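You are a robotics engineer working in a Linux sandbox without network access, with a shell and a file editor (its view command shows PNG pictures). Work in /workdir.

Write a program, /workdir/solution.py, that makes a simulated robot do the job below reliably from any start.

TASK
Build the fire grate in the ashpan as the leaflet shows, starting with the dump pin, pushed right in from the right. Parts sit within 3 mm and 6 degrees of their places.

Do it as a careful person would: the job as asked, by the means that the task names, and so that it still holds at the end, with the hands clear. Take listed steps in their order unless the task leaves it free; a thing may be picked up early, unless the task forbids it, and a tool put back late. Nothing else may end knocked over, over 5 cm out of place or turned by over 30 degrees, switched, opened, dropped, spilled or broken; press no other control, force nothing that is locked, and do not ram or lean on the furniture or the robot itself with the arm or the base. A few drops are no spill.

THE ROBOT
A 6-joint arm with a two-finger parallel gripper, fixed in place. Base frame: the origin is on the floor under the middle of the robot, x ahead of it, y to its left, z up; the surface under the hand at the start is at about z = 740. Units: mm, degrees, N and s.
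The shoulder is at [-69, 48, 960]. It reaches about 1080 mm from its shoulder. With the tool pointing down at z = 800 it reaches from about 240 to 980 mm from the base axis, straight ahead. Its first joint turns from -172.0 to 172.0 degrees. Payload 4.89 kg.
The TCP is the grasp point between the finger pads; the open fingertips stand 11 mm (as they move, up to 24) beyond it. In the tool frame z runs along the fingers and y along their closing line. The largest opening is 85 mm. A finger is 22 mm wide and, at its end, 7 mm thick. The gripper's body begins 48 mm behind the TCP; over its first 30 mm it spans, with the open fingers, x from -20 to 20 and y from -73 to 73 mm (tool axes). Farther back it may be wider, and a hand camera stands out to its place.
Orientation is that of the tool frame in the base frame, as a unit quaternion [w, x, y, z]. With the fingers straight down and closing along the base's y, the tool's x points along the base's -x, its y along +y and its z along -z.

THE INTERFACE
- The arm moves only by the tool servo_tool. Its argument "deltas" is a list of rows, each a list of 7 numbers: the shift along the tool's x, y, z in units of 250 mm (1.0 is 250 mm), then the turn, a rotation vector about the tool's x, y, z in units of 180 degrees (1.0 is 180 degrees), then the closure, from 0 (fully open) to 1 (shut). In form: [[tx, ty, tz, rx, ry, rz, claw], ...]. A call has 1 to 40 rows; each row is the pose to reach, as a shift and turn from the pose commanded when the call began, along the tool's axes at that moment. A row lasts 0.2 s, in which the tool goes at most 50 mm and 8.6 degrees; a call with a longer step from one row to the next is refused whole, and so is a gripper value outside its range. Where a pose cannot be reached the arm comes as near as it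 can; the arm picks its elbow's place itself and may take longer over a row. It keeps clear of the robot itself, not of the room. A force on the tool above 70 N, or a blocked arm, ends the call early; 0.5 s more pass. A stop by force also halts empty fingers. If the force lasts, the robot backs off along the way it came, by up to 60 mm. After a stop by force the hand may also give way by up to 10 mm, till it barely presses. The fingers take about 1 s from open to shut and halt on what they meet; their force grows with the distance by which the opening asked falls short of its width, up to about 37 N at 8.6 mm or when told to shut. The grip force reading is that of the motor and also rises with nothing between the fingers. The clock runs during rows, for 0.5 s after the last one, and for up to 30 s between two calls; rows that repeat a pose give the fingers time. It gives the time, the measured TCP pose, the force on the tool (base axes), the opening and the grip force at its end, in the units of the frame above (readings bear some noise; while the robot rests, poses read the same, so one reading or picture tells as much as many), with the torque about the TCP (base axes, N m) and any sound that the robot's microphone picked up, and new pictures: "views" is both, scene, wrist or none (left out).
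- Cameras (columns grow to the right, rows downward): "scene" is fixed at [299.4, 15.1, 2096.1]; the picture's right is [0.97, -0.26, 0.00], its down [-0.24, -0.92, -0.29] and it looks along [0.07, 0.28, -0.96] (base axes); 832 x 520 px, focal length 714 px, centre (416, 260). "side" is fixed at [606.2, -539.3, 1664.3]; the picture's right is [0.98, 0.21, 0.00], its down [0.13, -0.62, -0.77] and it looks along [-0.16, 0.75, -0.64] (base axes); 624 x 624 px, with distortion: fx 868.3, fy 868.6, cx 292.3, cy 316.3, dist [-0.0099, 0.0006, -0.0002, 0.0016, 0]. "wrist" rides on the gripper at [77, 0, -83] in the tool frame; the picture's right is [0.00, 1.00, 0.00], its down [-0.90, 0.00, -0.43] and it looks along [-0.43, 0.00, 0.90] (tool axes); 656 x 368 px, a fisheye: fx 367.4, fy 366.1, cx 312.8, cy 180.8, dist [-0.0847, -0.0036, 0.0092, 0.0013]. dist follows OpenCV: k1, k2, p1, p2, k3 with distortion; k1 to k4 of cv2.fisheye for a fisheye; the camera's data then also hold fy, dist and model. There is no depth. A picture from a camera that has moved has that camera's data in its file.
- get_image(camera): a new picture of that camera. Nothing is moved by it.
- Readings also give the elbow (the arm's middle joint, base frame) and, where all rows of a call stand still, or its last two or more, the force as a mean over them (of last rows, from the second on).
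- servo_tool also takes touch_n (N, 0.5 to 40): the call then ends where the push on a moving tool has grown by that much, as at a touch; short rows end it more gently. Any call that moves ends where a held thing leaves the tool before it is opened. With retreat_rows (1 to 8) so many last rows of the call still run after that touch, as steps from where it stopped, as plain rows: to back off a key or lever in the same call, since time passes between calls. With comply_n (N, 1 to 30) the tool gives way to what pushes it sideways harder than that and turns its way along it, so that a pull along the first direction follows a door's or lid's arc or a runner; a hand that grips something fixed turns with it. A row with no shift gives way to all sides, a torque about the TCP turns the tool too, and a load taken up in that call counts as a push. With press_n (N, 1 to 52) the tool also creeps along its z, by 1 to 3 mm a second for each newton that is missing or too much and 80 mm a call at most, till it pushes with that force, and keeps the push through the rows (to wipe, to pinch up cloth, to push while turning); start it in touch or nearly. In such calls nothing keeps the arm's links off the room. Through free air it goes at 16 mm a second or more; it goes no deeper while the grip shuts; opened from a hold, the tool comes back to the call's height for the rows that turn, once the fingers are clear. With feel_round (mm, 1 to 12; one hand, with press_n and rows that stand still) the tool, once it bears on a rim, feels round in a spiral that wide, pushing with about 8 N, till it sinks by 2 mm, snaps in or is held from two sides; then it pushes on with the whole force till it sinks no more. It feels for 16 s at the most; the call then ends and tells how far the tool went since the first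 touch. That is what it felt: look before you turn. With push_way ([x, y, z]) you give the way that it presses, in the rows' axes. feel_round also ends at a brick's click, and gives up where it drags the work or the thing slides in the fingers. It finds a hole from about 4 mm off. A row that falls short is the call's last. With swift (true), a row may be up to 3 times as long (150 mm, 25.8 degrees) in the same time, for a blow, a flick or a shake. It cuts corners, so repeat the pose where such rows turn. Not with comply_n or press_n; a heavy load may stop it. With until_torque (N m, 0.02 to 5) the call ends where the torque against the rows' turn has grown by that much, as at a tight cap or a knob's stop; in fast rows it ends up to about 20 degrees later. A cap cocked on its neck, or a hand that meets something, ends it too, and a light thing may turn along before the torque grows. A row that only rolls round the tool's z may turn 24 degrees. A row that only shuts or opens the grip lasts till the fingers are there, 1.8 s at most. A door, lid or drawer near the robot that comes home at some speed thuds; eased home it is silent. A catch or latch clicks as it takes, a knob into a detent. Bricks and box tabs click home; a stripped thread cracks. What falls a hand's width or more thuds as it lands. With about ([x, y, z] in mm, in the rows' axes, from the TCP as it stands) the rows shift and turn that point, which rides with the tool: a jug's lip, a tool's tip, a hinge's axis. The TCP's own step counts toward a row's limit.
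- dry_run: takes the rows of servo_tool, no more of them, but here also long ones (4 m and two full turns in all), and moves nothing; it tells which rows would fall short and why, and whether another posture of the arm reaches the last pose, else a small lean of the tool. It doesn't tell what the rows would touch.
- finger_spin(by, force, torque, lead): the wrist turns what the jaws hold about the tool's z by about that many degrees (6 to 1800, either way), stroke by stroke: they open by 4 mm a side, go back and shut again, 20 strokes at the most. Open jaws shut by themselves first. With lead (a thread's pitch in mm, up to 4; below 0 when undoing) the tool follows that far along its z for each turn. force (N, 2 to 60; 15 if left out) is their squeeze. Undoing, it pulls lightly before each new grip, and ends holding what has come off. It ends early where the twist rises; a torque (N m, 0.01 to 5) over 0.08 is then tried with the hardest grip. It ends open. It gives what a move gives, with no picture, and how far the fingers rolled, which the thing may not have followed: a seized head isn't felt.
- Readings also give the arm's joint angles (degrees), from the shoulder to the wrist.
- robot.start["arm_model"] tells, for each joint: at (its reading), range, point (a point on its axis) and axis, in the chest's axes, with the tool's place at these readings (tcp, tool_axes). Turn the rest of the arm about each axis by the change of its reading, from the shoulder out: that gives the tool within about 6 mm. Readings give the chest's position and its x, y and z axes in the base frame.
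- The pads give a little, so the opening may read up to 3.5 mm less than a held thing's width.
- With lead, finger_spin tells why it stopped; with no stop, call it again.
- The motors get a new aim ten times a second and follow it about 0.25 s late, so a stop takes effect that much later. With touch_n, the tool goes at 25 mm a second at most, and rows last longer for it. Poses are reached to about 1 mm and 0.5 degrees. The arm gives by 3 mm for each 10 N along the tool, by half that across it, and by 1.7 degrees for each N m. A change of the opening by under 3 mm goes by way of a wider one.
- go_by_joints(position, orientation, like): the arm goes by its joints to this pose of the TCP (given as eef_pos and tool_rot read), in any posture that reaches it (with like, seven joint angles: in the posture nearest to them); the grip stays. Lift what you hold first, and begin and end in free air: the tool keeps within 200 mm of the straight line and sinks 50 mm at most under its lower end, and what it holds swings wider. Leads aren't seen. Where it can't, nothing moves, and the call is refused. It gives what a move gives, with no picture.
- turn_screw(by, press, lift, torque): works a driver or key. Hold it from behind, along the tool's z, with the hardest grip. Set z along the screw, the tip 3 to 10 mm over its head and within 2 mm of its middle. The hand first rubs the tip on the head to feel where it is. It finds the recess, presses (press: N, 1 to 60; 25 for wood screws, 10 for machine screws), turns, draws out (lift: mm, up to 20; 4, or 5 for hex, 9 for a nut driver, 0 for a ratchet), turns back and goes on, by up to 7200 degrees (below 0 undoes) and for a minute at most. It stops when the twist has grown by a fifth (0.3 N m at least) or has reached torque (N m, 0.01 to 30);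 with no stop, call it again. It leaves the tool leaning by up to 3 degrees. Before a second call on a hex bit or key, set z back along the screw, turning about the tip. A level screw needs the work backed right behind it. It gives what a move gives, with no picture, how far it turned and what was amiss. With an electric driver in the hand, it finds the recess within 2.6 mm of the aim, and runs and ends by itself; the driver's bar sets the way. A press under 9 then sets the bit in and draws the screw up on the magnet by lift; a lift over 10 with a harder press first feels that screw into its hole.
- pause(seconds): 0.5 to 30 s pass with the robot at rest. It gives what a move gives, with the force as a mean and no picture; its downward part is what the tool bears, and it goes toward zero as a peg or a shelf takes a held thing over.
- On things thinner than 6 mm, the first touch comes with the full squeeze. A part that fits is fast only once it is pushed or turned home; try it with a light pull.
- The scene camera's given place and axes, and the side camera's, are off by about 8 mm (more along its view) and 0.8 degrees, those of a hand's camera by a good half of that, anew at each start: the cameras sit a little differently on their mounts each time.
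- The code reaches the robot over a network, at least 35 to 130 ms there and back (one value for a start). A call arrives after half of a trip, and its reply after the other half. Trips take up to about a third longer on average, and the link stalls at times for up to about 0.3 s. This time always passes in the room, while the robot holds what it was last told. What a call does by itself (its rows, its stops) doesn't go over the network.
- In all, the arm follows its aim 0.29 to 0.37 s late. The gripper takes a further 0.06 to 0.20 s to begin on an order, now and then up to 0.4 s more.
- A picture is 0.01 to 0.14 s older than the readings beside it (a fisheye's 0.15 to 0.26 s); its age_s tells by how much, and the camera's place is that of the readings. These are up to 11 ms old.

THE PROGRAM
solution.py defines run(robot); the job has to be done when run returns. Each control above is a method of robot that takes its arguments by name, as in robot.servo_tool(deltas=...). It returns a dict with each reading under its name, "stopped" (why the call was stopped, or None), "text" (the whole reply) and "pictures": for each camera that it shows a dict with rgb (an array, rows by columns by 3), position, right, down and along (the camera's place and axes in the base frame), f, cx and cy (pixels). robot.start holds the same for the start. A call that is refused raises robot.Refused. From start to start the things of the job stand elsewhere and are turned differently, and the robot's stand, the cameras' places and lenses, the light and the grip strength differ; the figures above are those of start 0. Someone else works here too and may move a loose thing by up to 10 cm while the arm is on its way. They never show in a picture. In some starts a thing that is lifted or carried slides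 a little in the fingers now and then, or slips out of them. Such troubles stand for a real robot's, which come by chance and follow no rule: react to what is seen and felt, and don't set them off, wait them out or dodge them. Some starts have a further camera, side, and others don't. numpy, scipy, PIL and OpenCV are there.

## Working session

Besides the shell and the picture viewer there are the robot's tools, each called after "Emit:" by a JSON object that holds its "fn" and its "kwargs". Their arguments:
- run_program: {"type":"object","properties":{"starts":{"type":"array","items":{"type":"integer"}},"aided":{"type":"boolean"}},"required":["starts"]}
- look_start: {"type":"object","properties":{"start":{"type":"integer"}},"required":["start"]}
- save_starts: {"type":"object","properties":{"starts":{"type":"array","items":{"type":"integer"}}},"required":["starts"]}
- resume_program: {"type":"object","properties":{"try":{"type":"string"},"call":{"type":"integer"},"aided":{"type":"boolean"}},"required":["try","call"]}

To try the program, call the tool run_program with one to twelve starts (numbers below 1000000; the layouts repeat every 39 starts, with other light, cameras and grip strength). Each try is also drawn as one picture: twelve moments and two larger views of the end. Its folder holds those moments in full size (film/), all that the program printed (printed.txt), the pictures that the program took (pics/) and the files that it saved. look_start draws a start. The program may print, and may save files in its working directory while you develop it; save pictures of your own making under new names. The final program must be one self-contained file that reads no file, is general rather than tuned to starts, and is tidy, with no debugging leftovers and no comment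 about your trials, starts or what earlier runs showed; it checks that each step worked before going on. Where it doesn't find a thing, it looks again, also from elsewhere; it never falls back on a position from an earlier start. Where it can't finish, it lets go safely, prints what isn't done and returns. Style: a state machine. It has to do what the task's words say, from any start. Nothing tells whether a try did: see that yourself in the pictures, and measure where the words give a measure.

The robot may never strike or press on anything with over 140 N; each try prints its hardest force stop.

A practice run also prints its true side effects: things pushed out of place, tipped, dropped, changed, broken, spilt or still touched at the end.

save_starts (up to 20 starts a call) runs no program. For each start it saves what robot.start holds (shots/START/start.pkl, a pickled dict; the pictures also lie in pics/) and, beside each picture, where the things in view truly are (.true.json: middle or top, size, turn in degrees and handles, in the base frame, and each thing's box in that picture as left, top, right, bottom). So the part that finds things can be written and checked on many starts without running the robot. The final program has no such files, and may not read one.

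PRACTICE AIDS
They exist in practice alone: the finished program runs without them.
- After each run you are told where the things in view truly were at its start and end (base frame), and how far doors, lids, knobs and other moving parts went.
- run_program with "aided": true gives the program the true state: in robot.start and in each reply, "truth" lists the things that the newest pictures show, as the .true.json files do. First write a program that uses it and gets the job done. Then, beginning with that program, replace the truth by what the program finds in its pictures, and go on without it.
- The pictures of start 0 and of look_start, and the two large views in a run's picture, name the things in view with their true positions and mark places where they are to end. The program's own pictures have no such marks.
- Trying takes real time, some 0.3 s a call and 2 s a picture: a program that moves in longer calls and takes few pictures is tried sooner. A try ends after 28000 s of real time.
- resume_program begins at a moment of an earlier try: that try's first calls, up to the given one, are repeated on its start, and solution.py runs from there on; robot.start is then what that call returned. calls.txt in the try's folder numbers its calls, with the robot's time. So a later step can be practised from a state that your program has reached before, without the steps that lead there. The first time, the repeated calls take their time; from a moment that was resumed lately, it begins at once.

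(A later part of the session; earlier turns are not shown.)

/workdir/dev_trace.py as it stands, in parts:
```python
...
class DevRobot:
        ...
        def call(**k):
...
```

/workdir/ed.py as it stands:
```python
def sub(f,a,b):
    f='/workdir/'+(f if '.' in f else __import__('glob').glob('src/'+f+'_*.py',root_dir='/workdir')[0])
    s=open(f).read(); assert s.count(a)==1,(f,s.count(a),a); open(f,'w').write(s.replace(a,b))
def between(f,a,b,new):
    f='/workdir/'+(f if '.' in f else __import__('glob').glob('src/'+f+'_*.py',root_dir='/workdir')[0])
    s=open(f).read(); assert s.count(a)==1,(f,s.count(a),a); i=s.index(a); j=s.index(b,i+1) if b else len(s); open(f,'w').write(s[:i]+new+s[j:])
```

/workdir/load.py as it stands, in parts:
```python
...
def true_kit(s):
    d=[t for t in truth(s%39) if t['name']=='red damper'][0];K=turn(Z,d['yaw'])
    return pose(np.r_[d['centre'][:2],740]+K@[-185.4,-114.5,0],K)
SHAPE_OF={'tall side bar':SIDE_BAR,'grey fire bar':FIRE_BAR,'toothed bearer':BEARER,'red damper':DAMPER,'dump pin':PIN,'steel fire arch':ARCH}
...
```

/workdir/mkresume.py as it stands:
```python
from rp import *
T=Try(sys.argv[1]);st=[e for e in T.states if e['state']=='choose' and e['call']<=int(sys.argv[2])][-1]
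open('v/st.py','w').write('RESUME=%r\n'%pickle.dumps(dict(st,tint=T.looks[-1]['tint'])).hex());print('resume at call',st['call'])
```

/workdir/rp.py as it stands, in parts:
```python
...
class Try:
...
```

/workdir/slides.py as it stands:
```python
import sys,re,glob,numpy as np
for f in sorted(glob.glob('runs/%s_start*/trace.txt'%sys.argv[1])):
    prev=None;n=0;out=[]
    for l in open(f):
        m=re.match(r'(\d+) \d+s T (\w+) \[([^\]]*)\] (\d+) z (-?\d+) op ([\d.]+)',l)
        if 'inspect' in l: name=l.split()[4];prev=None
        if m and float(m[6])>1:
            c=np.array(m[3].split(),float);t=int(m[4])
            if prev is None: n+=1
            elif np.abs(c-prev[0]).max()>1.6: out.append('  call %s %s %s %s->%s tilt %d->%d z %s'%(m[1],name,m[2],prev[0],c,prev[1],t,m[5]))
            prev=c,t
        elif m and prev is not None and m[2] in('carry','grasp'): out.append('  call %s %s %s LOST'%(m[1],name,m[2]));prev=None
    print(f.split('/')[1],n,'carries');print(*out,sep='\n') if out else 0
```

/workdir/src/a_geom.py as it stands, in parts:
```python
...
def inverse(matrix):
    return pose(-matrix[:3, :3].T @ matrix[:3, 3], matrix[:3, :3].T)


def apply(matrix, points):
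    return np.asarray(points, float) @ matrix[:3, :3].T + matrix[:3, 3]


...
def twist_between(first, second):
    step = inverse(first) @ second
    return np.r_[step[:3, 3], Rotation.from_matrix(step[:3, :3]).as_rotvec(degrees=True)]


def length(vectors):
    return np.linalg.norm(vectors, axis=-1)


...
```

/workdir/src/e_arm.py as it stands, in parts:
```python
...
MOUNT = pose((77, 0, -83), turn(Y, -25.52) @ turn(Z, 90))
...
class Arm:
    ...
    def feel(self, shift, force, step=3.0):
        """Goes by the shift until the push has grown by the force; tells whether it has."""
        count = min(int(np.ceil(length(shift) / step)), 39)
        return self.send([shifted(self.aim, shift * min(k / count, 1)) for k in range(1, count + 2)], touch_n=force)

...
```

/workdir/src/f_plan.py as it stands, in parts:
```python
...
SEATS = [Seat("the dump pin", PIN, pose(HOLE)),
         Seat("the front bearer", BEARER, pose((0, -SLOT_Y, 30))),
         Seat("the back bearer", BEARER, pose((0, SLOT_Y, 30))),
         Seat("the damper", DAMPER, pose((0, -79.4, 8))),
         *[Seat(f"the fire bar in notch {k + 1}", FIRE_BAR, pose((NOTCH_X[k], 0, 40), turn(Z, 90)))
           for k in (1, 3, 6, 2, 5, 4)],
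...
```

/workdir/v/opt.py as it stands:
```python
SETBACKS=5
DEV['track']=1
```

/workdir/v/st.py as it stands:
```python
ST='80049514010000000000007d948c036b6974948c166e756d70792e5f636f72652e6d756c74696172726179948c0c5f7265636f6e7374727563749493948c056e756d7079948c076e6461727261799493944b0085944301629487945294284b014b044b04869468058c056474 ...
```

Emit:
{"fn": "run_program", "kwargs": {"starts": [67,52,41,43,45,61,38,33], "aided": true}}

```text
start 67: the program ran to its end; ended at 74 s after 71 calls; force stops 0; side effects: dump pin is still touched; picture: runs/017_start67/film.png
truly, at the start (base frame, mm): tall side bar middle [480.0, -665.0, 768.0], turned 180.0 degrees; grey fire bar middle [576.0, -767.0, 754.0], turned 16.0 degrees; grey fire bar middle [608.0, -611.0, 754.0], turned -8.0 degrees; grey fire bar middle [247.0, -588.0, 754.0], turned -103.0 degrees; grey fire bar middle [360.0, -531.0, 754.0], turned 90.0 degrees; grey fire bar middle [360.0, -665.0, 764.0], turned -180.0 degrees; grey fire bar middle [198.0, -783.0, 762.0], turned 88.0 degrees; tall side bar middle [390.0, -665.0, 768.0], turned 180.0 degrees; toothed bearer middle [15.0, -730.0, 759.0], turned 180.0 degrees; toothed bearer middle [15.0, -775.0, 759.0], turned 180.0 degrees; red damper middle [15.0, -814.0, 779.0], turned 180.0 degrees; dump pin middle [-93.0, -595.0, 746.0], turned -65.0 degrees; steel fire arch middle [358.0, -825.0, 760.0], turned -10.0 degrees
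truly, at the end (base frame, mm): tall side bar middle [480.0, -665.0, 768.0], turned 180.0 degrees; grey fire bar middle [576.0, -767.0, 754.0], turned 16.0 degrees; grey fire bar middle [608.0, -611.0, 754.0], turned -8.0 degrees; grey fire bar middle [247.0, -588.0, 754.0], turned -103.0 degrees; grey fire bar middle [360.0, -531.0, 754.0], turned 90.0 degrees; grey fire bar middle [360.0, -665.0, 764.0], turned -180.0 degrees; grey fire bar middle [198.0, -783.0, 762.0], turned 88.0 degrees; tall side bar middle [390.0, -665.0, 768.0], turned 180.0 degrees; toothed bearer middle [15.0, -730.0, 759.0], turned 180.0 degrees; toothed bearer middle [15.0, -775.0, 759.0], turned 180.0 degrees; red damper middle [15.0, -814.0, 779.0], turned 180.0 degrees; dump pin middle [44.0, -636.0, 827.0], turned -164.0 degrees; steel fire arch middle [358.0, -825.0, 760.0], turned -10.0 degrees; brass hanger nut middle [-150.0, -615.0, 745.0], turned 180.0 degrees; steel centre nut middle [-175.0, -670.0, 746.0], turned 180.0 degrees; red clamp block middle [-175.0, -725.0, 744.0], turned 173.0 degrees
CARRY: the arm fell short
Traceback (most recent call last):
  File "solution.py", line 1726, in run
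    job.run()
    ~~~~~~~^^
  File "solution.py", line 1267, in run
    state = getattr(self, state.name.lower())()
  File "solution.py", line 1692, in wrap
    out = f()
  File "solution.py", line 1568, in recover
    arm.feel(X * max(HOLE[0] + PIN_RUN - held.pose[0, 3], 0) if held.shape is PIN else 30 * Z, 20)
    ~~~~~~~~^^^^^^^^^^^^^^^^^^^^^^^^^^^^^^^^^^^^^^^^^^^^^^^^^^^^^^^^^^^^^^^^^^^^^^^^^^^^^^^^^^^^^^
  File "solution.py", line 959, in feel
    return self.send([shifted(self.aim, shift * min(k / count, 1)) for k in range(1, count + 2)], touch_n=force)
                                                    ~~^~~~~~~
ZeroDivisionError: division by zero

seated 0 setbacks 1 clock 73.5

start 52: the program ran to its end; ended at 384 s after 317 calls; force stops 0; side effects: none; picture: runs/017_start52/film.png
truly, at the start (base frame, mm): tall side bar middle [484.0, 598.0, 768.0], turned -45.0 degrees; grey fire bar middle [602.0, 343.0, 758.0], turned -57.0 degrees; grey fire bar middle [463.0, 619.0, 764.0], turned -45.0 degrees; grey fire bar middle [375.0, 654.0, 754.0], turned 136.0 degrees; grey fire bar middle [552.0, 664.0, 754.0], turned -136.0 degrees; grey fire bar middle [668.0, 508.0, 754.0], turned -42.0 degrees; grey fire bar middle [590.0, 491.0, 764.0], turned -45.0 degrees; tall side bar middle [548.0, 534.0, 768.0], turned -45.0 degrees; toothed bearer middle [859.0, 315.0, 759.0], turned -45.0 degrees; toothed bearer middle [891.0, 346.0, 759.0], turned -45.0 degrees; red damper middle [919.0, 374.0, 779.0], turned -45.0 degrees; dump pin middle [732.0, 179.0, 748.0], turned -112.0 degrees; steel fire arch middle [578.0, 709.0, 760.0], turned 131.0 degrees
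truly, at the end (base frame, mm): tall side bar middle [484.0, 598.0, 768.0], turned -45.0 degrees; grey fire bar middle [602.0, 343.0, 758.0], turned -57.0 degrees; grey fire bar middle [463.0, 619.0, 764.0], turned -45.0 degrees; grey fire bar middle [375.0, 654.0, 754.0], turned 136.0 degrees; grey fire bar middle [552.0, 664.0, 754.0], turned -136.0 degrees; grey fire bar middle [668.0, 508.0, 754.0], turned -42.0 degrees; grey fire bar middle [590.0, 491.0, 764.0], turned -45.0 degrees; tall side bar middle [548.0, 534.0, 768.0], turned -45.0 degrees; toothed bearer middle [676.0, 393.0, 783.0], turned -45.0 degrees; toothed bearer middle [739.0, 457.0, 783.0], turned -45.0 degrees; red damper middle [919.0, 374.0, 779.0], turned -45.0 degrees; dump pin middle [680.0, 388.0, 767.0], turned -45.0 degrees; steel fire arch middle [578.0, 709.0, 760.0], turned 131.0 degrees; fire grate leaflet middle [861.0, 656.0, 873.0], turned -44.0 degrees; red spring buckle middle [1036.0, 223.0, 765.0], turned -39.0 degrees; red clamp block middle [990.0, 177.0, 744.0], turned -52.0 degrees
LOCATE: the part is no longer where it was
CHOOSE: no part can be gripped for the damper
CHOOSE: no part can be gripped for the damper
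CHOOSE: no part can be gripped for the damper
CHOOSE: no part can be gripped for the damper
Not done: the damper is not in its place.
Not done: the fire bar in notch 2 is not in its place.
Not done: the fire bar in notch 4 is not in its place.
Not done: the fire bar in notch 7 is not in its place.
Not done: the fire bar in notch 3 is not in its place.
Not done: the fire bar in notch 6 is not in its place.
Not done: the fire bar in notch 5 is not in its place.
Not done: the left side bar is not in its place.
Not done: the right side bar is not in its place.
Not done: the fire arch is not in its place.
seated 3 setbacks 5 clock 384.0

start 41: the program ran to its end; ended at 835 s after 656 calls; force stops 0; side effects: none; picture: runs/017_start41/film.png
truly, at the start (base frame, mm): tall side bar middle [308.0, 562.0, 768.0], turned -45.0 degrees; grey fire bar middle [197.0, 568.0, 754.0], turned 142.0 degrees; grey fire bar middle [286.0, 583.0, 764.0], turned -45.0 degrees; grey fire bar middle [365.0, 330.0, 754.0], turned 162.0 degrees; grey fire bar middle [350.0, 520.0, 764.0], turned -45.0 degrees; grey fire bar middle [460.0, 611.0, 754.0], turned -171.0 degrees; grey fire bar middle [601.0, 264.0, 754.0], turned -172.0 degrees; tall side bar middle [371.0, 499.0, 768.0], turned -45.0 degrees; toothed bearer middle [682.0, 279.0, 759.0], turned -45.0 degrees; toothed bearer middle [714.0, 311.0, 759.0], turned -45.0 degrees; red damper middle [742.0, 339.0, 779.0], turned -45.0 degrees; dump pin middle [566.0, 149.0, 748.0], turned 99.0 degrees; steel fire arch middle [344.0, 749.0, 760.0], turned 94.0 degrees
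truly, at the end (base frame, mm): tall side bar middle [499.0, 420.0, 798.0], turned -45.0 degrees; grey fire bar middle [544.0, 377.0, 794.0], turned 135.0 degrees; grey fire bar middle [508.0, 411.0, 794.0], turned -45.0 degrees; grey fire bar middle [552.0, 368.0, 794.0], turned 135.0 degrees; grey fire bar middle [526.0, 394.0, 794.0], turned -45.0 degrees; grey fire bar middle [517.0, 402.0, 799.0], turned 137.0 degrees; grey fire bar middle [534.0, 384.0, 794.0], turned 135.0 degrees; tall side bar middle [560.0, 358.0, 798.0], turned -45.0 degrees; toothed bearer middle [498.0, 357.0, 783.0], turned -45.0 degrees; toothed bearer middle [562.0, 421.0, 783.0], turned -45.0 degrees; red damper middle [470.0, 329.0, 781.0], turned -45.0 degrees; dump pin middle [503.0, 352.0, 767.0], turned -45.0 degrees; steel fire arch middle [344.0, 749.0, 760.0], turned 94.0 degrees; fire grate leaflet middle [712.0, 582.0, 873.0], turned -46.0 degrees; red spring buckle middle [859.0, 187.0, 765.0], turned -39.0 degrees; red clamp block middle [813.0, 141.0, 744.0], turned -52.0 degrees
CHECK: the fire bar in notch 3 is not in its place
CHOOSE: no part can be gripped for the fire arch
CHOOSE: no part can be gripped for the fire arch
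CHOOSE: no part can be gripped for the fire arch
CHOOSE: no part can be gripped for the fire arch
Not done: the fire arch is not in its place.
seated 12 setbacks 5 clock 835.4

start 43: the program ran to its end; ended at 788 s after 579 calls; force stops 0; side effects: none; picture: runs/017_start43/film.png
truly, at the start (base frame, mm): tall side bar middle [272.0, 598.0, 768.0], turned -45.0 degrees; grey fire bar middle [162.0, 704.0, 754.0], turned -153.0 degrees; grey fire bar middle [251.0, 619.0, 764.0], turned -45.0 degrees; grey fire bar middle [205.0, 506.0, 754.0], turned 42.0 degrees; grey fire bar middle [291.0, 735.0, 754.0], turned 133.0 degrees; grey fire bar middle [581.0, 326.0, 755.0], turned -121.0 degrees; grey fire bar middle [323.0, 374.0, 754.0], turned 164.0 degrees; tall side bar middle [336.0, 534.0, 768.0], turned -45.0 degrees; toothed bearer middle [647.0, 315.0, 759.0], turned -45.0 degrees; toothed bearer middle [679.0, 346.0, 759.0], turned -45.0 degrees; red damper middle [707.0, 374.0, 779.0], turned -45.0 degrees; dump pin middle [604.0, 205.0, 746.0], turned 130.0 degrees; steel fire arch middle [452.0, 640.0, 760.0], turned -40.0 degrees; steel centre nut middle [644.0, 132.0, 746.0], turned -41.0 degrees; brass hanger nut middle [682.0, 117.0, 745.0], turned -45.0 degrees; brass hanger nut middle [718.0, 81.0, 745.0], turned -45.0 degrees
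truly, at the end (base frame, mm): tall side bar middle [272.0, 598.0, 768.0], turned -45.0 degrees; grey fire bar middle [508.0, 410.0, 794.0], turned 135.0 degrees; grey fire bar middle [473.0, 446.0, 794.0], turned 135.0 degrees; grey fire bar middle [263.0, 480.0, 743.0], turned -141.0 degrees; grey fire bar middle [482.0, 437.0, 794.0], turned 135.0 degrees; grey fire bar middle [492.0, 429.0, 794.0], turned -45.0 degrees; grey fire bar middle [517.0, 402.0, 794.0], turned 135.0 degrees; tall side bar middle [336.0, 534.0, 768.0], turned -45.0 degrees; toothed bearer middle [464.0, 392.0, 783.0], turned -45.0 degrees; toothed bearer middle [527.0, 456.0, 783.0], turned -45.0 degrees; red damper middle [435.0, 365.0, 781.0], turned -45.0 degrees; dump pin middle [468.0, 388.0, 767.0], turned -45.0 degrees; steel fire arch middle [452.0, 640.0, 760.0], turned -40.0 degrees; fire grate leaflet middle [694.0, 622.0, 873.0], turned -45.0 degrees; steel centre nut middle [644.0, 132.0, 746.0], turned -41.0 degrees; red spring buckle middle [824.0, 223.0, 765.0], turned -39.0 degrees
INSERT: the part does not go into its seat
CARRY: the hand met something on its way
LOCATE: the part cannot be gripped
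CHOOSE: no part can be gripped for the fire bar in notch 5
CHOOSE: no part can be gripped for the fire bar in notch 5
Not done: the fire bar in notch 5 is not in its place.
Not done: the left side bar is not in its place.
Not done: the right side bar is not in its place.
Not done: the fire arch is not in its place.
seated 9 setbacks 5 clock 788.0

start 45: the program ran to its end; ended at 699 s after 472 calls; force stops 0; side effects: none; picture: runs/017_start45/film.png
truly, at the start (base frame, mm): tall side bar middle [715.0, 280.0, 768.0], turned -90.0 degrees; grey fire bar middle [670.0, 420.0, 754.0], turned -74.0 degrees; grey fire bar middle [591.0, 72.0, 754.0], turned -156.0 degrees; grey fire bar middle [913.0, 199.0, 754.0], turned 177.0 degrees; grey fire bar middle [860.0, 3.0, 743.0], turned -179.0 degrees; grey fire bar middle [715.0, 160.0, 764.0], turned -90.0 degrees; grey fire bar middle [727.0, 89.0, 754.0], turned 95.0 degrees; tall side bar middle [715.0, 190.0, 768.0], turned -90.0 degrees; toothed bearer middle [780.0, -185.0, 759.0], turned -90.0 degrees; toothed bearer middle [825.0, -185.0, 759.0], turned -90.0 degrees; red damper middle [864.0, -185.0, 779.0], turned -90.0 degrees; dump pin middle [676.0, -74.0, 752.0], turned 153.0 degrees; steel fire arch middle [833.0, 225.0, 760.0], turned -96.0 degrees
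truly, at the end (base frame, mm): tall side bar middle [715.0, 280.0, 768.0], turned -90.0 degrees; grey fire bar middle [749.0, 7.0, 794.0], turned -90.0 degrees; grey fire bar middle [749.0, -31.0, 794.0], turned -90.0 degrees; grey fire bar middle [749.0, -18.0, 794.0], turned 90.0 degrees; grey fire bar middle [860.0, 3.0, 743.0], turned -179.0 degrees; grey fire bar middle [751.0, 31.0, 794.0], turned -90.0 degrees; grey fire bar middle [749.0, 19.0, 794.0], turned 90.0 degrees; tall side bar middle [715.0, 190.0, 768.0], turned -90.0 degrees; toothed bearer middle [705.0, 1.0, 783.0], turned -90.0 degrees; toothed bearer middle [795.0, 1.0, 783.0], turned -90.0 degrees; red damper middle [665.0, 0.0, 781.0], turned -90.0 degrees; dump pin middle [705.0, -7.0, 767.0], turned -90.0 degrees; steel fire arch middle [833.0, 225.0, 760.0], turned -96.0 degrees; fire grate leaflet middle [1035.0, -45.0, 873.0], turned -90.0 degrees; red spring buckle middle [840.0, -375.0, 765.0], turned -84.0 degrees; red clamp block middle [775.0, -375.0, 744.0], turned -97.0 degrees
LOCATE: the part is no longer where it was
CHOOSE: no part can be gripped for the fire bar in notch 5
CHOOSE: no part can be gripped for the fire bar in notch 5
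CHOOSE: no part can be gripped for the fire bar in notch 5
CHOOSE: no part can be gripped for the fire bar in notch 5
Not done: the fire bar in notch 5 is not in its place.
Not done: the left side bar is not in its place.
Not done: the right side bar is not in its place.
Not done: the fire arch is not in its place.
seated 9 setbacks 5 clock 698.6

start 61: the program ran to its end; ended at 774 s after 511 calls; force stops 0; side effects: none; picture: runs/017_start61/film.png
truly, at the start (base frame, mm): tall side bar middle [665.0, 180.0, 768.0], turned -90.0 degrees; grey fire bar middle [571.0, 228.0, 754.0], turned 178.0 degrees; grey fire bar middle [704.0, 319.0, 754.0], turned 135.0 degrees; grey fire bar middle [665.0, 150.0, 764.0], turned -90.0 degrees; grey fire bar middle [516.0, -11.0, 754.0], turned 12.0 degrees; grey fire bar middle [560.0, -111.0, 754.0], turned 5.0 degrees; grey fire bar middle [784.0, -89.0, 762.0], turned 0.0 degrees; tall side bar middle [665.0, 90.0, 768.0], turned -90.0 degrees; toothed bearer middle [730.0, -285.0, 759.0], turned -90.0 degrees; toothed bearer middle [775.0, -285.0, 759.0], turned -90.0 degrees; red damper middle [815.0, -285.0, 779.0], turned -90.0 degrees; dump pin middle [841.0, -385.0, 746.0], turned 170.0 degrees; steel fire arch middle [819.0, 188.0, 760.0], turned 81.0 degrees; brass hanger nut middle [615.0, -450.0, 745.0], turned -90.0 degrees; brass hanger nut middle [615.0, -500.0, 745.0], turned -90.0 degrees
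truly, at the end (base frame, mm): tall side bar middle [665.0, 180.0, 768.0], turned -90.0 degrees; grey fire bar middle [699.0, -93.0, 794.0], turned 90.0 degrees; grey fire bar middle [700.0, -130.0, 794.0], turned 90.0 degrees; grey fire bar middle [664.0, 153.0, 765.0], turned -90.0 degrees; grey fire bar middle [700.0, -69.0, 794.0], turned -90.0 degrees; grey fire bar middle [699.0, -81.0, 794.0], turned 90.0 degrees; grey fire bar middle [784.0, -89.0, 762.0], turned 0.0 degrees; tall side bar middle [665.0, 90.0, 768.0], turned -90.0 degrees; toothed bearer middle [655.0, -100.0, 783.0], turned -90.0 degrees; toothed bearer middle [745.0, -99.0, 783.0], turned -90.0 degrees; red damper middle [615.0, -99.0, 781.0], turned -90.0 degrees; dump pin middle [655.0, -106.0, 767.0], turned -90.0 degrees; steel fire arch middle [819.0, 188.0, 760.0], turned 81.0 degrees; fire grate leaflet middle [965.0, -103.0, 873.0], turned -91.0 degrees; red spring buckle middle [790.0, -475.0, 765.0], turned -84.0 degrees; red clamp block middle [725.0, -475.0, 744.0], turned -97.0 degrees
CARRY: the hand met something on its way
GRASP: the part is caught, or has slipped
GRASP: the part is caught, or has slipped
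LOCATE: the part cannot be gripped
CHOOSE: no part can be gripped for the fire bar in notch 6
Not done: the fire bar in notch 6 is not in its place.
Not done: the fire bar in notch 5 is not in its place.
Not done: the left side bar is not in its place.
Not done: the right side bar is not in its place.
Not done: the fire arch is not in its place.
seated 8 setbacks 5 clock 773.8

start 38: the program ran to its end; ended at 874 s after 602 calls; force stops 0; side effects: none; picture: runs/017_start38/film.png
truly, at the start (base frame, mm): tall side bar middle [598.0, -343.0, 768.0], turned -135.0 degrees; grey fire bar middle [641.0, -237.0, 754.0], turned -152.0 degrees; grey fire bar middle [619.0, -322.0, 764.0], turned -135.0 degrees; grey fire bar middle [397.0, -391.0, 754.0], turned -46.0 degrees; grey fire bar middle [734.0, -313.0, 754.0], turned -46.0 degrees; grey fire bar middle [486.0, -680.0, 754.0], turned -25.0 degrees; grey fire bar middle [418.0, -456.0, 762.0], turned 112.0 degrees; tall side bar middle [534.0, -407.0, 768.0], turned -135.0 degrees; toothed bearer middle [315.0, -718.0, 759.0], turned -135.0 degrees; toothed bearer middle [346.0, -750.0, 759.0], turned -135.0 degrees; red damper middle [374.0, -777.0, 779.0], turned -135.0 degrees; dump pin middle [233.0, -684.0, 746.0], turned -157.0 degrees; steel fire arch middle [609.0, -514.0, 760.0], turned -145.0 degrees
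truly, at the end (base frame, mm): tall side bar middle [393.0, -596.0, 798.0], turned -135.0 degrees; grey fire bar middle [411.0, -579.0, 794.0], turned -135.0 degrees; grey fire bar middle [446.0, -544.0, 794.0], turned -135.0 degrees; grey fire bar middle [429.0, -562.0, 794.0], turned -135.0 degrees; grey fire bar middle [403.0, -588.0, 794.0], turned -135.0 degrees; grey fire bar middle [437.0, -553.0, 794.0], turned -135.0 degrees; grey fire bar middle [420.0, -571.0, 794.0], turned 45.0 degrees; tall side bar middle [455.0, -535.0, 798.0], turned -135.0 degrees; toothed bearer middle [392.0, -534.0, 783.0], turned -135.0 degrees; toothed bearer middle [456.0, -598.0, 783.0], turned -135.0 degrees; red damper middle [364.0, -506.0, 781.0], turned -135.0 degrees; dump pin middle [388.0, -538.0, 767.0], turned -135.0 degrees; steel fire arch middle [609.0, -514.0, 760.0], turned -145.0 degrees; fire grate leaflet middle [587.0, -791.0, 873.0], turned -136.0 degrees; red spring buckle middle [223.0, -894.0, 765.0], turned -129.0 degrees; red clamp block middle [177.0, -849.0, 744.0], turned -142.0 degrees
INSERT: the part does not go into its seat
CARRY: the hand met something on its way
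CHOOSE: no part can be gripped for the fire arch
CHOOSE: no part can be gripped for the fire arch
CHOOSE: no part can be gripped for the fire arch
Not done: the fire arch is not in its place.
seated 12 setbacks 5 clock 873.6

start 33: the program ran to its end; ended at 819 s after 574 calls; force stops 0; side effects: none; picture: runs/017_start33/film.png
truly, at the start (base frame, mm): tall side bar middle [449.0, 562.0, 768.0], turned -45.0 degrees; grey fire bar middle [698.0, 510.0, 759.0], turned 110.0 degrees; grey fire bar middle [520.0, 670.0, 754.0], turned -46.0 degrees; grey fire bar middle [542.0, 390.0, 754.0], turned -50.0 degrees; grey fire bar middle [491.0, 520.0, 764.0], turned -45.0 degrees; grey fire bar middle [340.0, 592.0, 754.0], turned 145.0 degrees; grey fire bar middle [564.0, 250.0, 754.0], turned -132.0 degrees; tall side bar middle [513.0, 499.0, 768.0], turned -45.0 degrees; toothed bearer middle [824.0, 279.0, 759.0], turned -45.0 degrees; toothed bearer middle [856.0, 311.0, 759.0], turned -45.0 degrees; red damper middle [884.0, 339.0, 779.0], turned -45.0 degrees; dump pin middle [730.0, 220.0, 748.0], turned 62.0 degrees; steel fire arch middle [601.0, 616.0, 760.0], turned -31.0 degrees
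truly, at the end (base frame, mm): tall side bar middle [641.0, 419.0, 798.0], turned -45.0 degrees; grey fire bar middle [694.0, 367.0, 794.0], turned 135.0 degrees; grey fire bar middle [660.0, 402.0, 794.0], turned -45.0 degrees; grey fire bar middle [676.0, 384.0, 794.0], turned -45.0 degrees; grey fire bar middle [650.0, 411.0, 794.0], turned -45.0 degrees; grey fire bar middle [686.0, 376.0, 794.0], turned 135.0 degrees; grey fire bar middle [667.0, 392.0, 794.0], turned -45.0 degrees; tall side bar middle [703.0, 358.0, 798.0], turned -45.0 degrees; toothed bearer middle [640.0, 357.0, 783.0], turned -45.0 degrees; toothed bearer middle [704.0, 421.0, 783.0], turned -45.0 degrees; red damper middle [612.0, 329.0, 781.0], turned -45.0 degrees; dump pin middle [645.0, 353.0, 767.0], turned -45.0 degrees; steel fire arch middle [601.0, 616.0, 760.0], turned -31.0 degrees; fire grate leaflet middle [869.0, 586.0, 873.0], turned -45.0 degrees; red spring buckle middle [1001.0, 187.0, 765.0], turned -39.0 degrees; red clamp block middle [955.0, 141.0, 744.0], turned -52.0 degrees
CHOOSE: no part can be gripped for the fire arch
CHOOSE: no part can be gripped for the fire arch
CHOOSE: no part can be gripped for the fire arch
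CHOOSE: no part can be gripped for the fire arch
CHOOSE: no part can be gripped for the fire arch
Not done: the fire arch is not in its place.
seated 12 setbacks 5 clock 819.4
```

```bash
cd /workdir
python3 slides.py 017 | cut -c1-150; for s in 43 38 61; do echo == $s; grep -E "SETBACK|STOP|CAUGHT" runs/017_start$s/trace.txt | grep -v "feel 10\|feel 6" | cut -c1-150; done
```

```text
017_start33 12 carries
017_start38 15 carries
  call 330 side carry [ 0.6  0.2 34.6]->[ 0.  -0.4 39.9] tilt 0->0 z 139
  call 355 side insert [-0.9  0.3 38.9]->[-1.6  0.2 42.9] tilt 4->7 z 109
  call 361 side carry LOST
017_start41 14 carries
017_start43 12 carries
  call 114 bearer insert [ 6.5 -0.1 17.1]->[ 6.2 -0.2 19. ] tilt 1->1 z 83
  call 194 fire carry [ 0.7 -0.1 22.2]->[ 0.  -0.1 25.9] tilt 0->0 z 122
  call 389 fire carry LOST
017_start45 9 carries
017_start52 3 carries
017_start61 11 carries
  call 177 fire carry LOST
017_start67 1 carries
== 43
202 280s feel 12 [-30.2 0.3 80.1][180 0 -90] F [0.8 0.4 0.1] op 6.8 STOP 
207 288s feel 12 [-30.6 0.2 79.7][180 0 -90] F [-0.4 0.1 0.7] op 6.8 STOP 
211 293s feel 12 [-28.4 0.6 90][180 0 -90] F [-1.2 -0.2 0.7] op 6.8 STOP 
216 299s entry [-0.1 -4.8 7.3] [325 -14 -30] CAUGHT 1
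224 311s feel 12 [-30.3 -1.1 79.5][-180 0 -90] F [-0.8 0.1 1.1] op 6.8 STOP 
229 318s feel 12 [-32.1 0.2 79.5][180 0 -90] F [0.1 0.2 1.2] op 6.8 STOP 
230 319s SETBACK insert the part does not go into its seat 
262 366s entry [-0.8 0.1 9.3] [-382 14 -10] CAUGHT 1
272 379s entry [-0.1 0.6 9] [-382 -28 -90] CAUGHT 1
276 385s entry [-1.1 -1.1 8.3] [-403 -77 10] CAUGHT 1
279 389s entry [-1.6 -2.9 9.3] [184 -57 -110] CAUGHT -1
354 492s feel 12 [29.3 0.3 86][-180 0 90] F [0.9 -0.9 1.3] op 6.7 STOP 
359 499s feel 12 [28.7 0.6 86.2][-180 0 90] F [0.6 -0.6 0.4] op 6.7 STOP 
389 547s move [-97.1 -47.6 130.9][-180 0 118] F [0.2 0.1 -0.7] op 0.1 STOP stopped in row 12: the held thing left the tool; the commanded pose is now 
389 547s SETBACK carry the hand met something on its way 
492 693s SETBACK locate the part cannot be gripped 
534 735s SETBACK choose no part can be gripped for the fire bar in notch 5 
576 779s SETBACK choose no part can be gripped for the fire bar in notch 5 
== 38
335 539s entry [-0.5 -0.5 3.2] [85 42 40] CAUGHT 1
339 544s feel 12 [-42.2 -0.6 98][-180 0 -90] F [0.1 0.3 0.2] op 6.9 STOP 
344 551s feel 12 [-43.5 0.3 97.9][180 0 -90] F [-0.1 0.1 0.9] op 6.9 STOP 
348 557s feel 12 [-41.5 0.7 98.1][180 0 -90] F [-0.6 0.3 0.9] op 6.9 STOP 
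351 561s entry [-2.6 -5.4 7.2] [127 85 -20] CAUGHT 1
354 565s entry [-1.5 -0.1 3.7] [-205 35 -20] CAUGHT -1
357 570s feel 12 [-41.3 1.9 104.1][-180 0 -90] F [-0.4 -0.1 -0.3] op 6.3 STOP 
358 571s SETBACK insert the part does not go into its seat 
361 576s move [-187.5 -129 139.5][180 0 -150] F [-0.4 -0.1 -0.6] op 0.0 STOP stopped in row 10: the held thing left the tool; the commanded pose is no
361 576s SETBACK carry the hand met something on its way 
491 755s entry [-0.9 -2.8 7.7] [163 7 60] CAUGHT -1
496 762s entry [0.6 0.7 9.3] [-255 42 -70] CAUGHT 1
499 766s entry [-2.1 -4 8.4] [78 49 0] CAUGHT -1
514 786s SETBACK choose no part can be gripped for the fire arch 
557 828s SETBACK choose no part can be gripped for the fire arch 
599 869s SETBACK choose no part can be gripped for the fire arch 
== 61
177 262s move [-88.2 -7.9 122.6][180 0 -90] F [2.1 0.6 0.8] op 0.0 STOP stopped in row 8: the held thing left the tool; the commanded pose is now the 
177 262s SETBACK carry the hand met something on its way 
237 344s feel 12 [-29.4 1 85.9][-180 0 -90] F [-0.7 -0.1 -0.1] op 6.8 STOP 
245 353s feel 12 [-28.4 0.4 85.9][-180 0 -90] F [0.1 0.5 -0.3] op 6.8 STOP 
361 579s feel 15 [14.9 72.1 63.5][-171 -2 0] F [0.4 2.2 -0.4] op 8.1 STOP 
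361 579s SETBACK grasp the part is caught, or has slipped 
418 656s feel 15 [14.5 72.1 63.4][-170 2 0] F [1 2.8 0.7] op 8.7 STOP 
418 656s SETBACK grasp the part is caught, or has slipped 
466 711s SETBACK locate the part cannot be gripped 
508 760s SETBACK choose no part can be gripped for the fire bar in notch 6 
```

```bash
cd /workdir
show(){ awk -v a=$2 -v b=$3 '$1>=a && $1<=b' runs/017_start$1/trace.txt | grep -v "T insert\|T grasp\|CHOOSE\| dry " | sed 's/inspect //;s/moved \[[^]]*\]//;s/ out \[0 0 0\]//;s/^\([0-9]*\) [0-9]*s/\1/' | cut -c1-125; echo; }; show 43 248 290; show 38 478 508 | head -9; show 61 226 255; show 41 400 480 | grep -A5 -B7 SETBACK | cut -c1-110
```

```text
249 LOCATE grip [0 0 36][180 0 180] w 7.0 op 21.0 cost 0 goal [-30 0 40][0 0 -90] drop 0.0
258 T carry [-0.1 -0.4 22] 1 z 124 op 6.7
258 CARRY T-est [-0.4 0 0.1] yaw -0 tilt 1
262 feel 12 [-30.2 0.9 85.2][180 0 90] F [-0.8 0.1 8.1] op 6.7 
262 entry [-0.8 0.1 9.3] [-382 14 -10] CAUGHT 1
266 entry [-0.5 -1.5 2.2] [120 7 30] 
267 feel 12 [-30.7 1.2 78.2][-180 -1 90] F [0.1 -4.6 5.9] op 6.7 
272 feel 12 [-28.6 0.8 85.5][-180 1 90] F [-0.4 0.4 8.2] op 6.7 
272 entry [-0.1 0.6 9] [-382 -28 -90] CAUGHT 1
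276 feel 12 [-28.6 1.2 85.2][-180 0 90] F [-0.8 -0.8 7.2] op 6.7 
276 entry [-1.1 -1.1 8.3] [-403 -77 10] CAUGHT 1
279 feel 12 [-29.1 2.5 85][-180 -1 90] F [-0.8 -3.6 8.3] op 6.7 
279 entry [-1.6 -2.9 9.3] [184 -57 -110] CAUGHT -1
284 entry [-4.4 0.7 0.7] [21 120 -50] 
285 feel 12 [-30.1 1.4 78.3][-180 -1 90] F [-3.7 -4.2 4.4] op 6.7 

478 LOCATE (2 cpu) grip [0 0 53][180 0 0] w 7.0 op 21.0 cost 16 goal [42 0 40][0 0 -90] drop 0.0
489 T carry [-0.9 0 34.1] 0 z 142 op 6.8
489 CARRY T-est [0 1 0.5] yaw -0 tilt 0
491 feel 12 [42.6 0 102.3][180 1 -90] F [-1 -1.7 5.2] op 6.8 
491 entry [-0.9 -2.8 7.7] [163 7 60] CAUGHT -1
496 feel 12 [42.2 -1 102][-180 0 -90] F [0.1 0.9 6.8] op 6.8 
496 entry [0.6 0.7 9.3] [-255 42 -70] CAUGHT 1
499 feel 12 [42 0.5 102.4][180 0 -90] F [-1.5 -3 6.9] op 6.8 
499 entry [-2.1 -4 8.4] [78 49 0] CAUGHT -1
227 LOCATE grip [0 0 36][180 0 0] w 7.0 op 21.0 cost 0 goal [-30 0 40][0 0 -90] drop 0.0
233 T carry [1.4 -0.4 21.9] 0 z 121 op 6.8
233 CARRY T-est [0.4 -1 -0.2] yaw 0 tilt 0
237 feel 12 [-29.4 1 85.9][-180 0 -90] F [-0.7 -0.1 -0.1] op 6.8 STOP 
237 entry [-1.4 -0.2 1.7] [-30 -30 20] 
245 feel 12 [-28.4 0.4 85.9][-180 0 -90] F [0.1 0.5 -0.3] op 6.8 STOP 
245 entry [-0.1 0.7 0.2] [-90 10 0] 
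249 entry [0.2 -0.6 0.1] [-20 90 20] 
```

```bash
cd /workdir; cat > t1.py <<'E'
from rp import *
for name in ['012_start1','013_start0','017_start33','017_start38','017_start41','017_start43','017_start45','017_start61']:
    T=Try(name);tr=T.looks[-1]['truth'];s=int(name.split('start')[1])
    seen={}
    for e in T.looks[-30:]:
        for t in e['truth']:
            c=apply(inverse(T.kit),t['centre'])
            for k,seat in enumerate(SEATS):
                if SHAPE_OF.get(t['name']) is seat.shape and length(c-apply(seat.pose,seat.shape.middle))<5.5: seen[k]=c-apply(seat.pose,seat.shape.middle)
    bars=np.array([seen[k] for k in seen if 4<=k<12])
    print(name,'kit',twist_between(T.kit,true_kit(s))[[0,1,5]].round(1),'pin',seen[0].round(1),'bearers',seen[1][:2].round(1),seen[2][:2].round(1),'bars',bars.mean(0).round(1),'sd',bars.std(0)[:2].round(1),'mount',twist_between(MOUNT,T.mount).round(1)[:3])
E
python3 t1.py
```

```text
012_start1 kit [-0.   0.4 -0.1] pin [ 0.6 -0.1  0. ] bearers [ 0.4 -0.1] [ 0.4 -0.1] bars [ 0.5  0.3 -0.1] sd [1.1 0.8] mount [ 1.4  1.6 -0.9]
013_start0 kit [-0.  0. -0.] pin [0.7 0.4 0. ] bearers [ 0.1 -0.3] [0.1 0.2] bars [ 0.6  0.1 -0.1] sd [0.9 0.6] mount [-0.2  1.8 12.6]
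017_start33 kit [-0.2  0.4 -0. ] pin [0.5 0.8 0. ] bearers [-0.1  0.1] [-0.1  0.6] bars [ 0.3  0.2 -0.1] sd [1.  0.7] mount [-2.5  0.2 -0. ]
017_start38 kit [-0.5 -0.6 -0. ] pin [ 0.2 -0.2  0. ] bearers [ 0.3 -0.2] [0.3 0.3] bars [ 0.1  0.2 -0.1] sd [0.9 0.5] mount [1.6 4.6 1.8]
017_start41 kit [-0.4 -0.1 -0. ] pin [ 1.  -0.4  0. ] bearers [-0.2 -0.4] [-0.2  0.1] bars [-0.4  0.1  0.5] sd [0.9 0.7] mount [4.2 1.8 2.4]
017_start43 kit [-0.  -0.2 -0. ] pin [0.7 0.2 0. ] bearers [0.8 0.2] [0.2 0. ] bars [ 0.3 -0.1 -0. ] sd [0.9 0.7] mount [ 5.4 -1.3  9.5]
017_start45 kit [-0.4  0.7 -0. ] pin [1.2 0.2 0. ] bearers [-1.   0.2] [-1.   0.2] bars [-0.4 -0.4  0. ] sd [0.8 0.8] mount [-0.8 -2.1  1.8]
017_start61 kit [ 0.  -0.4 -0.1] pin [0.6 0.1 0. ] bearers [0.4 0.1] [-0.5  0.1] bars [-0.3 -0.4  0. ] sd [0.4 0.5] mount [-0.9  3.8  4.4]
```

```bash
cd /workdir; ls; wc -l src/*
```

```text
__pycache__
ba.py
build.sh
cal0.pkl
common.py
dev_log.py
dev_probe.py
dev_survey.py
dev_trace.py
ed.py
explib.py
fitgeo.py
geoP.pkl
keep
load.py
meas.py
mkresume.py
pics
rp.py
runs
shots
slides.py
solution.py
src
start0
sv.py
t1.py
t_cal.py
t_find.py
t_ik.py
t_parts.py
t_plan.py
v
  268 src/a_geom.py
   96 src/b_kit.py
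  245 src/c_vision.py
  196 src/d_find.py
  178 src/e_arm.py
  237 src/f_plan.py
  373 src/g_job.py
 1593 total
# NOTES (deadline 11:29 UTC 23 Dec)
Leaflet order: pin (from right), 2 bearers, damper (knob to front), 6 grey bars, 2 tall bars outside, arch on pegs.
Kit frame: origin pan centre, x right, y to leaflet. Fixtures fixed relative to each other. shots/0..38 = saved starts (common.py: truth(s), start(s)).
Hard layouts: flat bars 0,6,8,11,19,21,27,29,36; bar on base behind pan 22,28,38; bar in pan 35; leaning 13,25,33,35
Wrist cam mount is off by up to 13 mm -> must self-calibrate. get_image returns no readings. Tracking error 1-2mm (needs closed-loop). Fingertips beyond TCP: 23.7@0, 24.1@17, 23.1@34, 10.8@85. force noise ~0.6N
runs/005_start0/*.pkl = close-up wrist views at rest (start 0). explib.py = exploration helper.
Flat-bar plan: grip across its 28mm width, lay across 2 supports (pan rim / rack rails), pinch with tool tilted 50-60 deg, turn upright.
Source is in src/*.py (concatenated into solution.py by build.sh). meas.py: view(name), plane() rectified pictures in kit frame (start 0). Kit origin = damper centre + Rz(yaw)@(-185.5,-114.5), z=0 at table (740).
Tool pose: mean of eef readings and wrist-camera pose is least noisy.
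```

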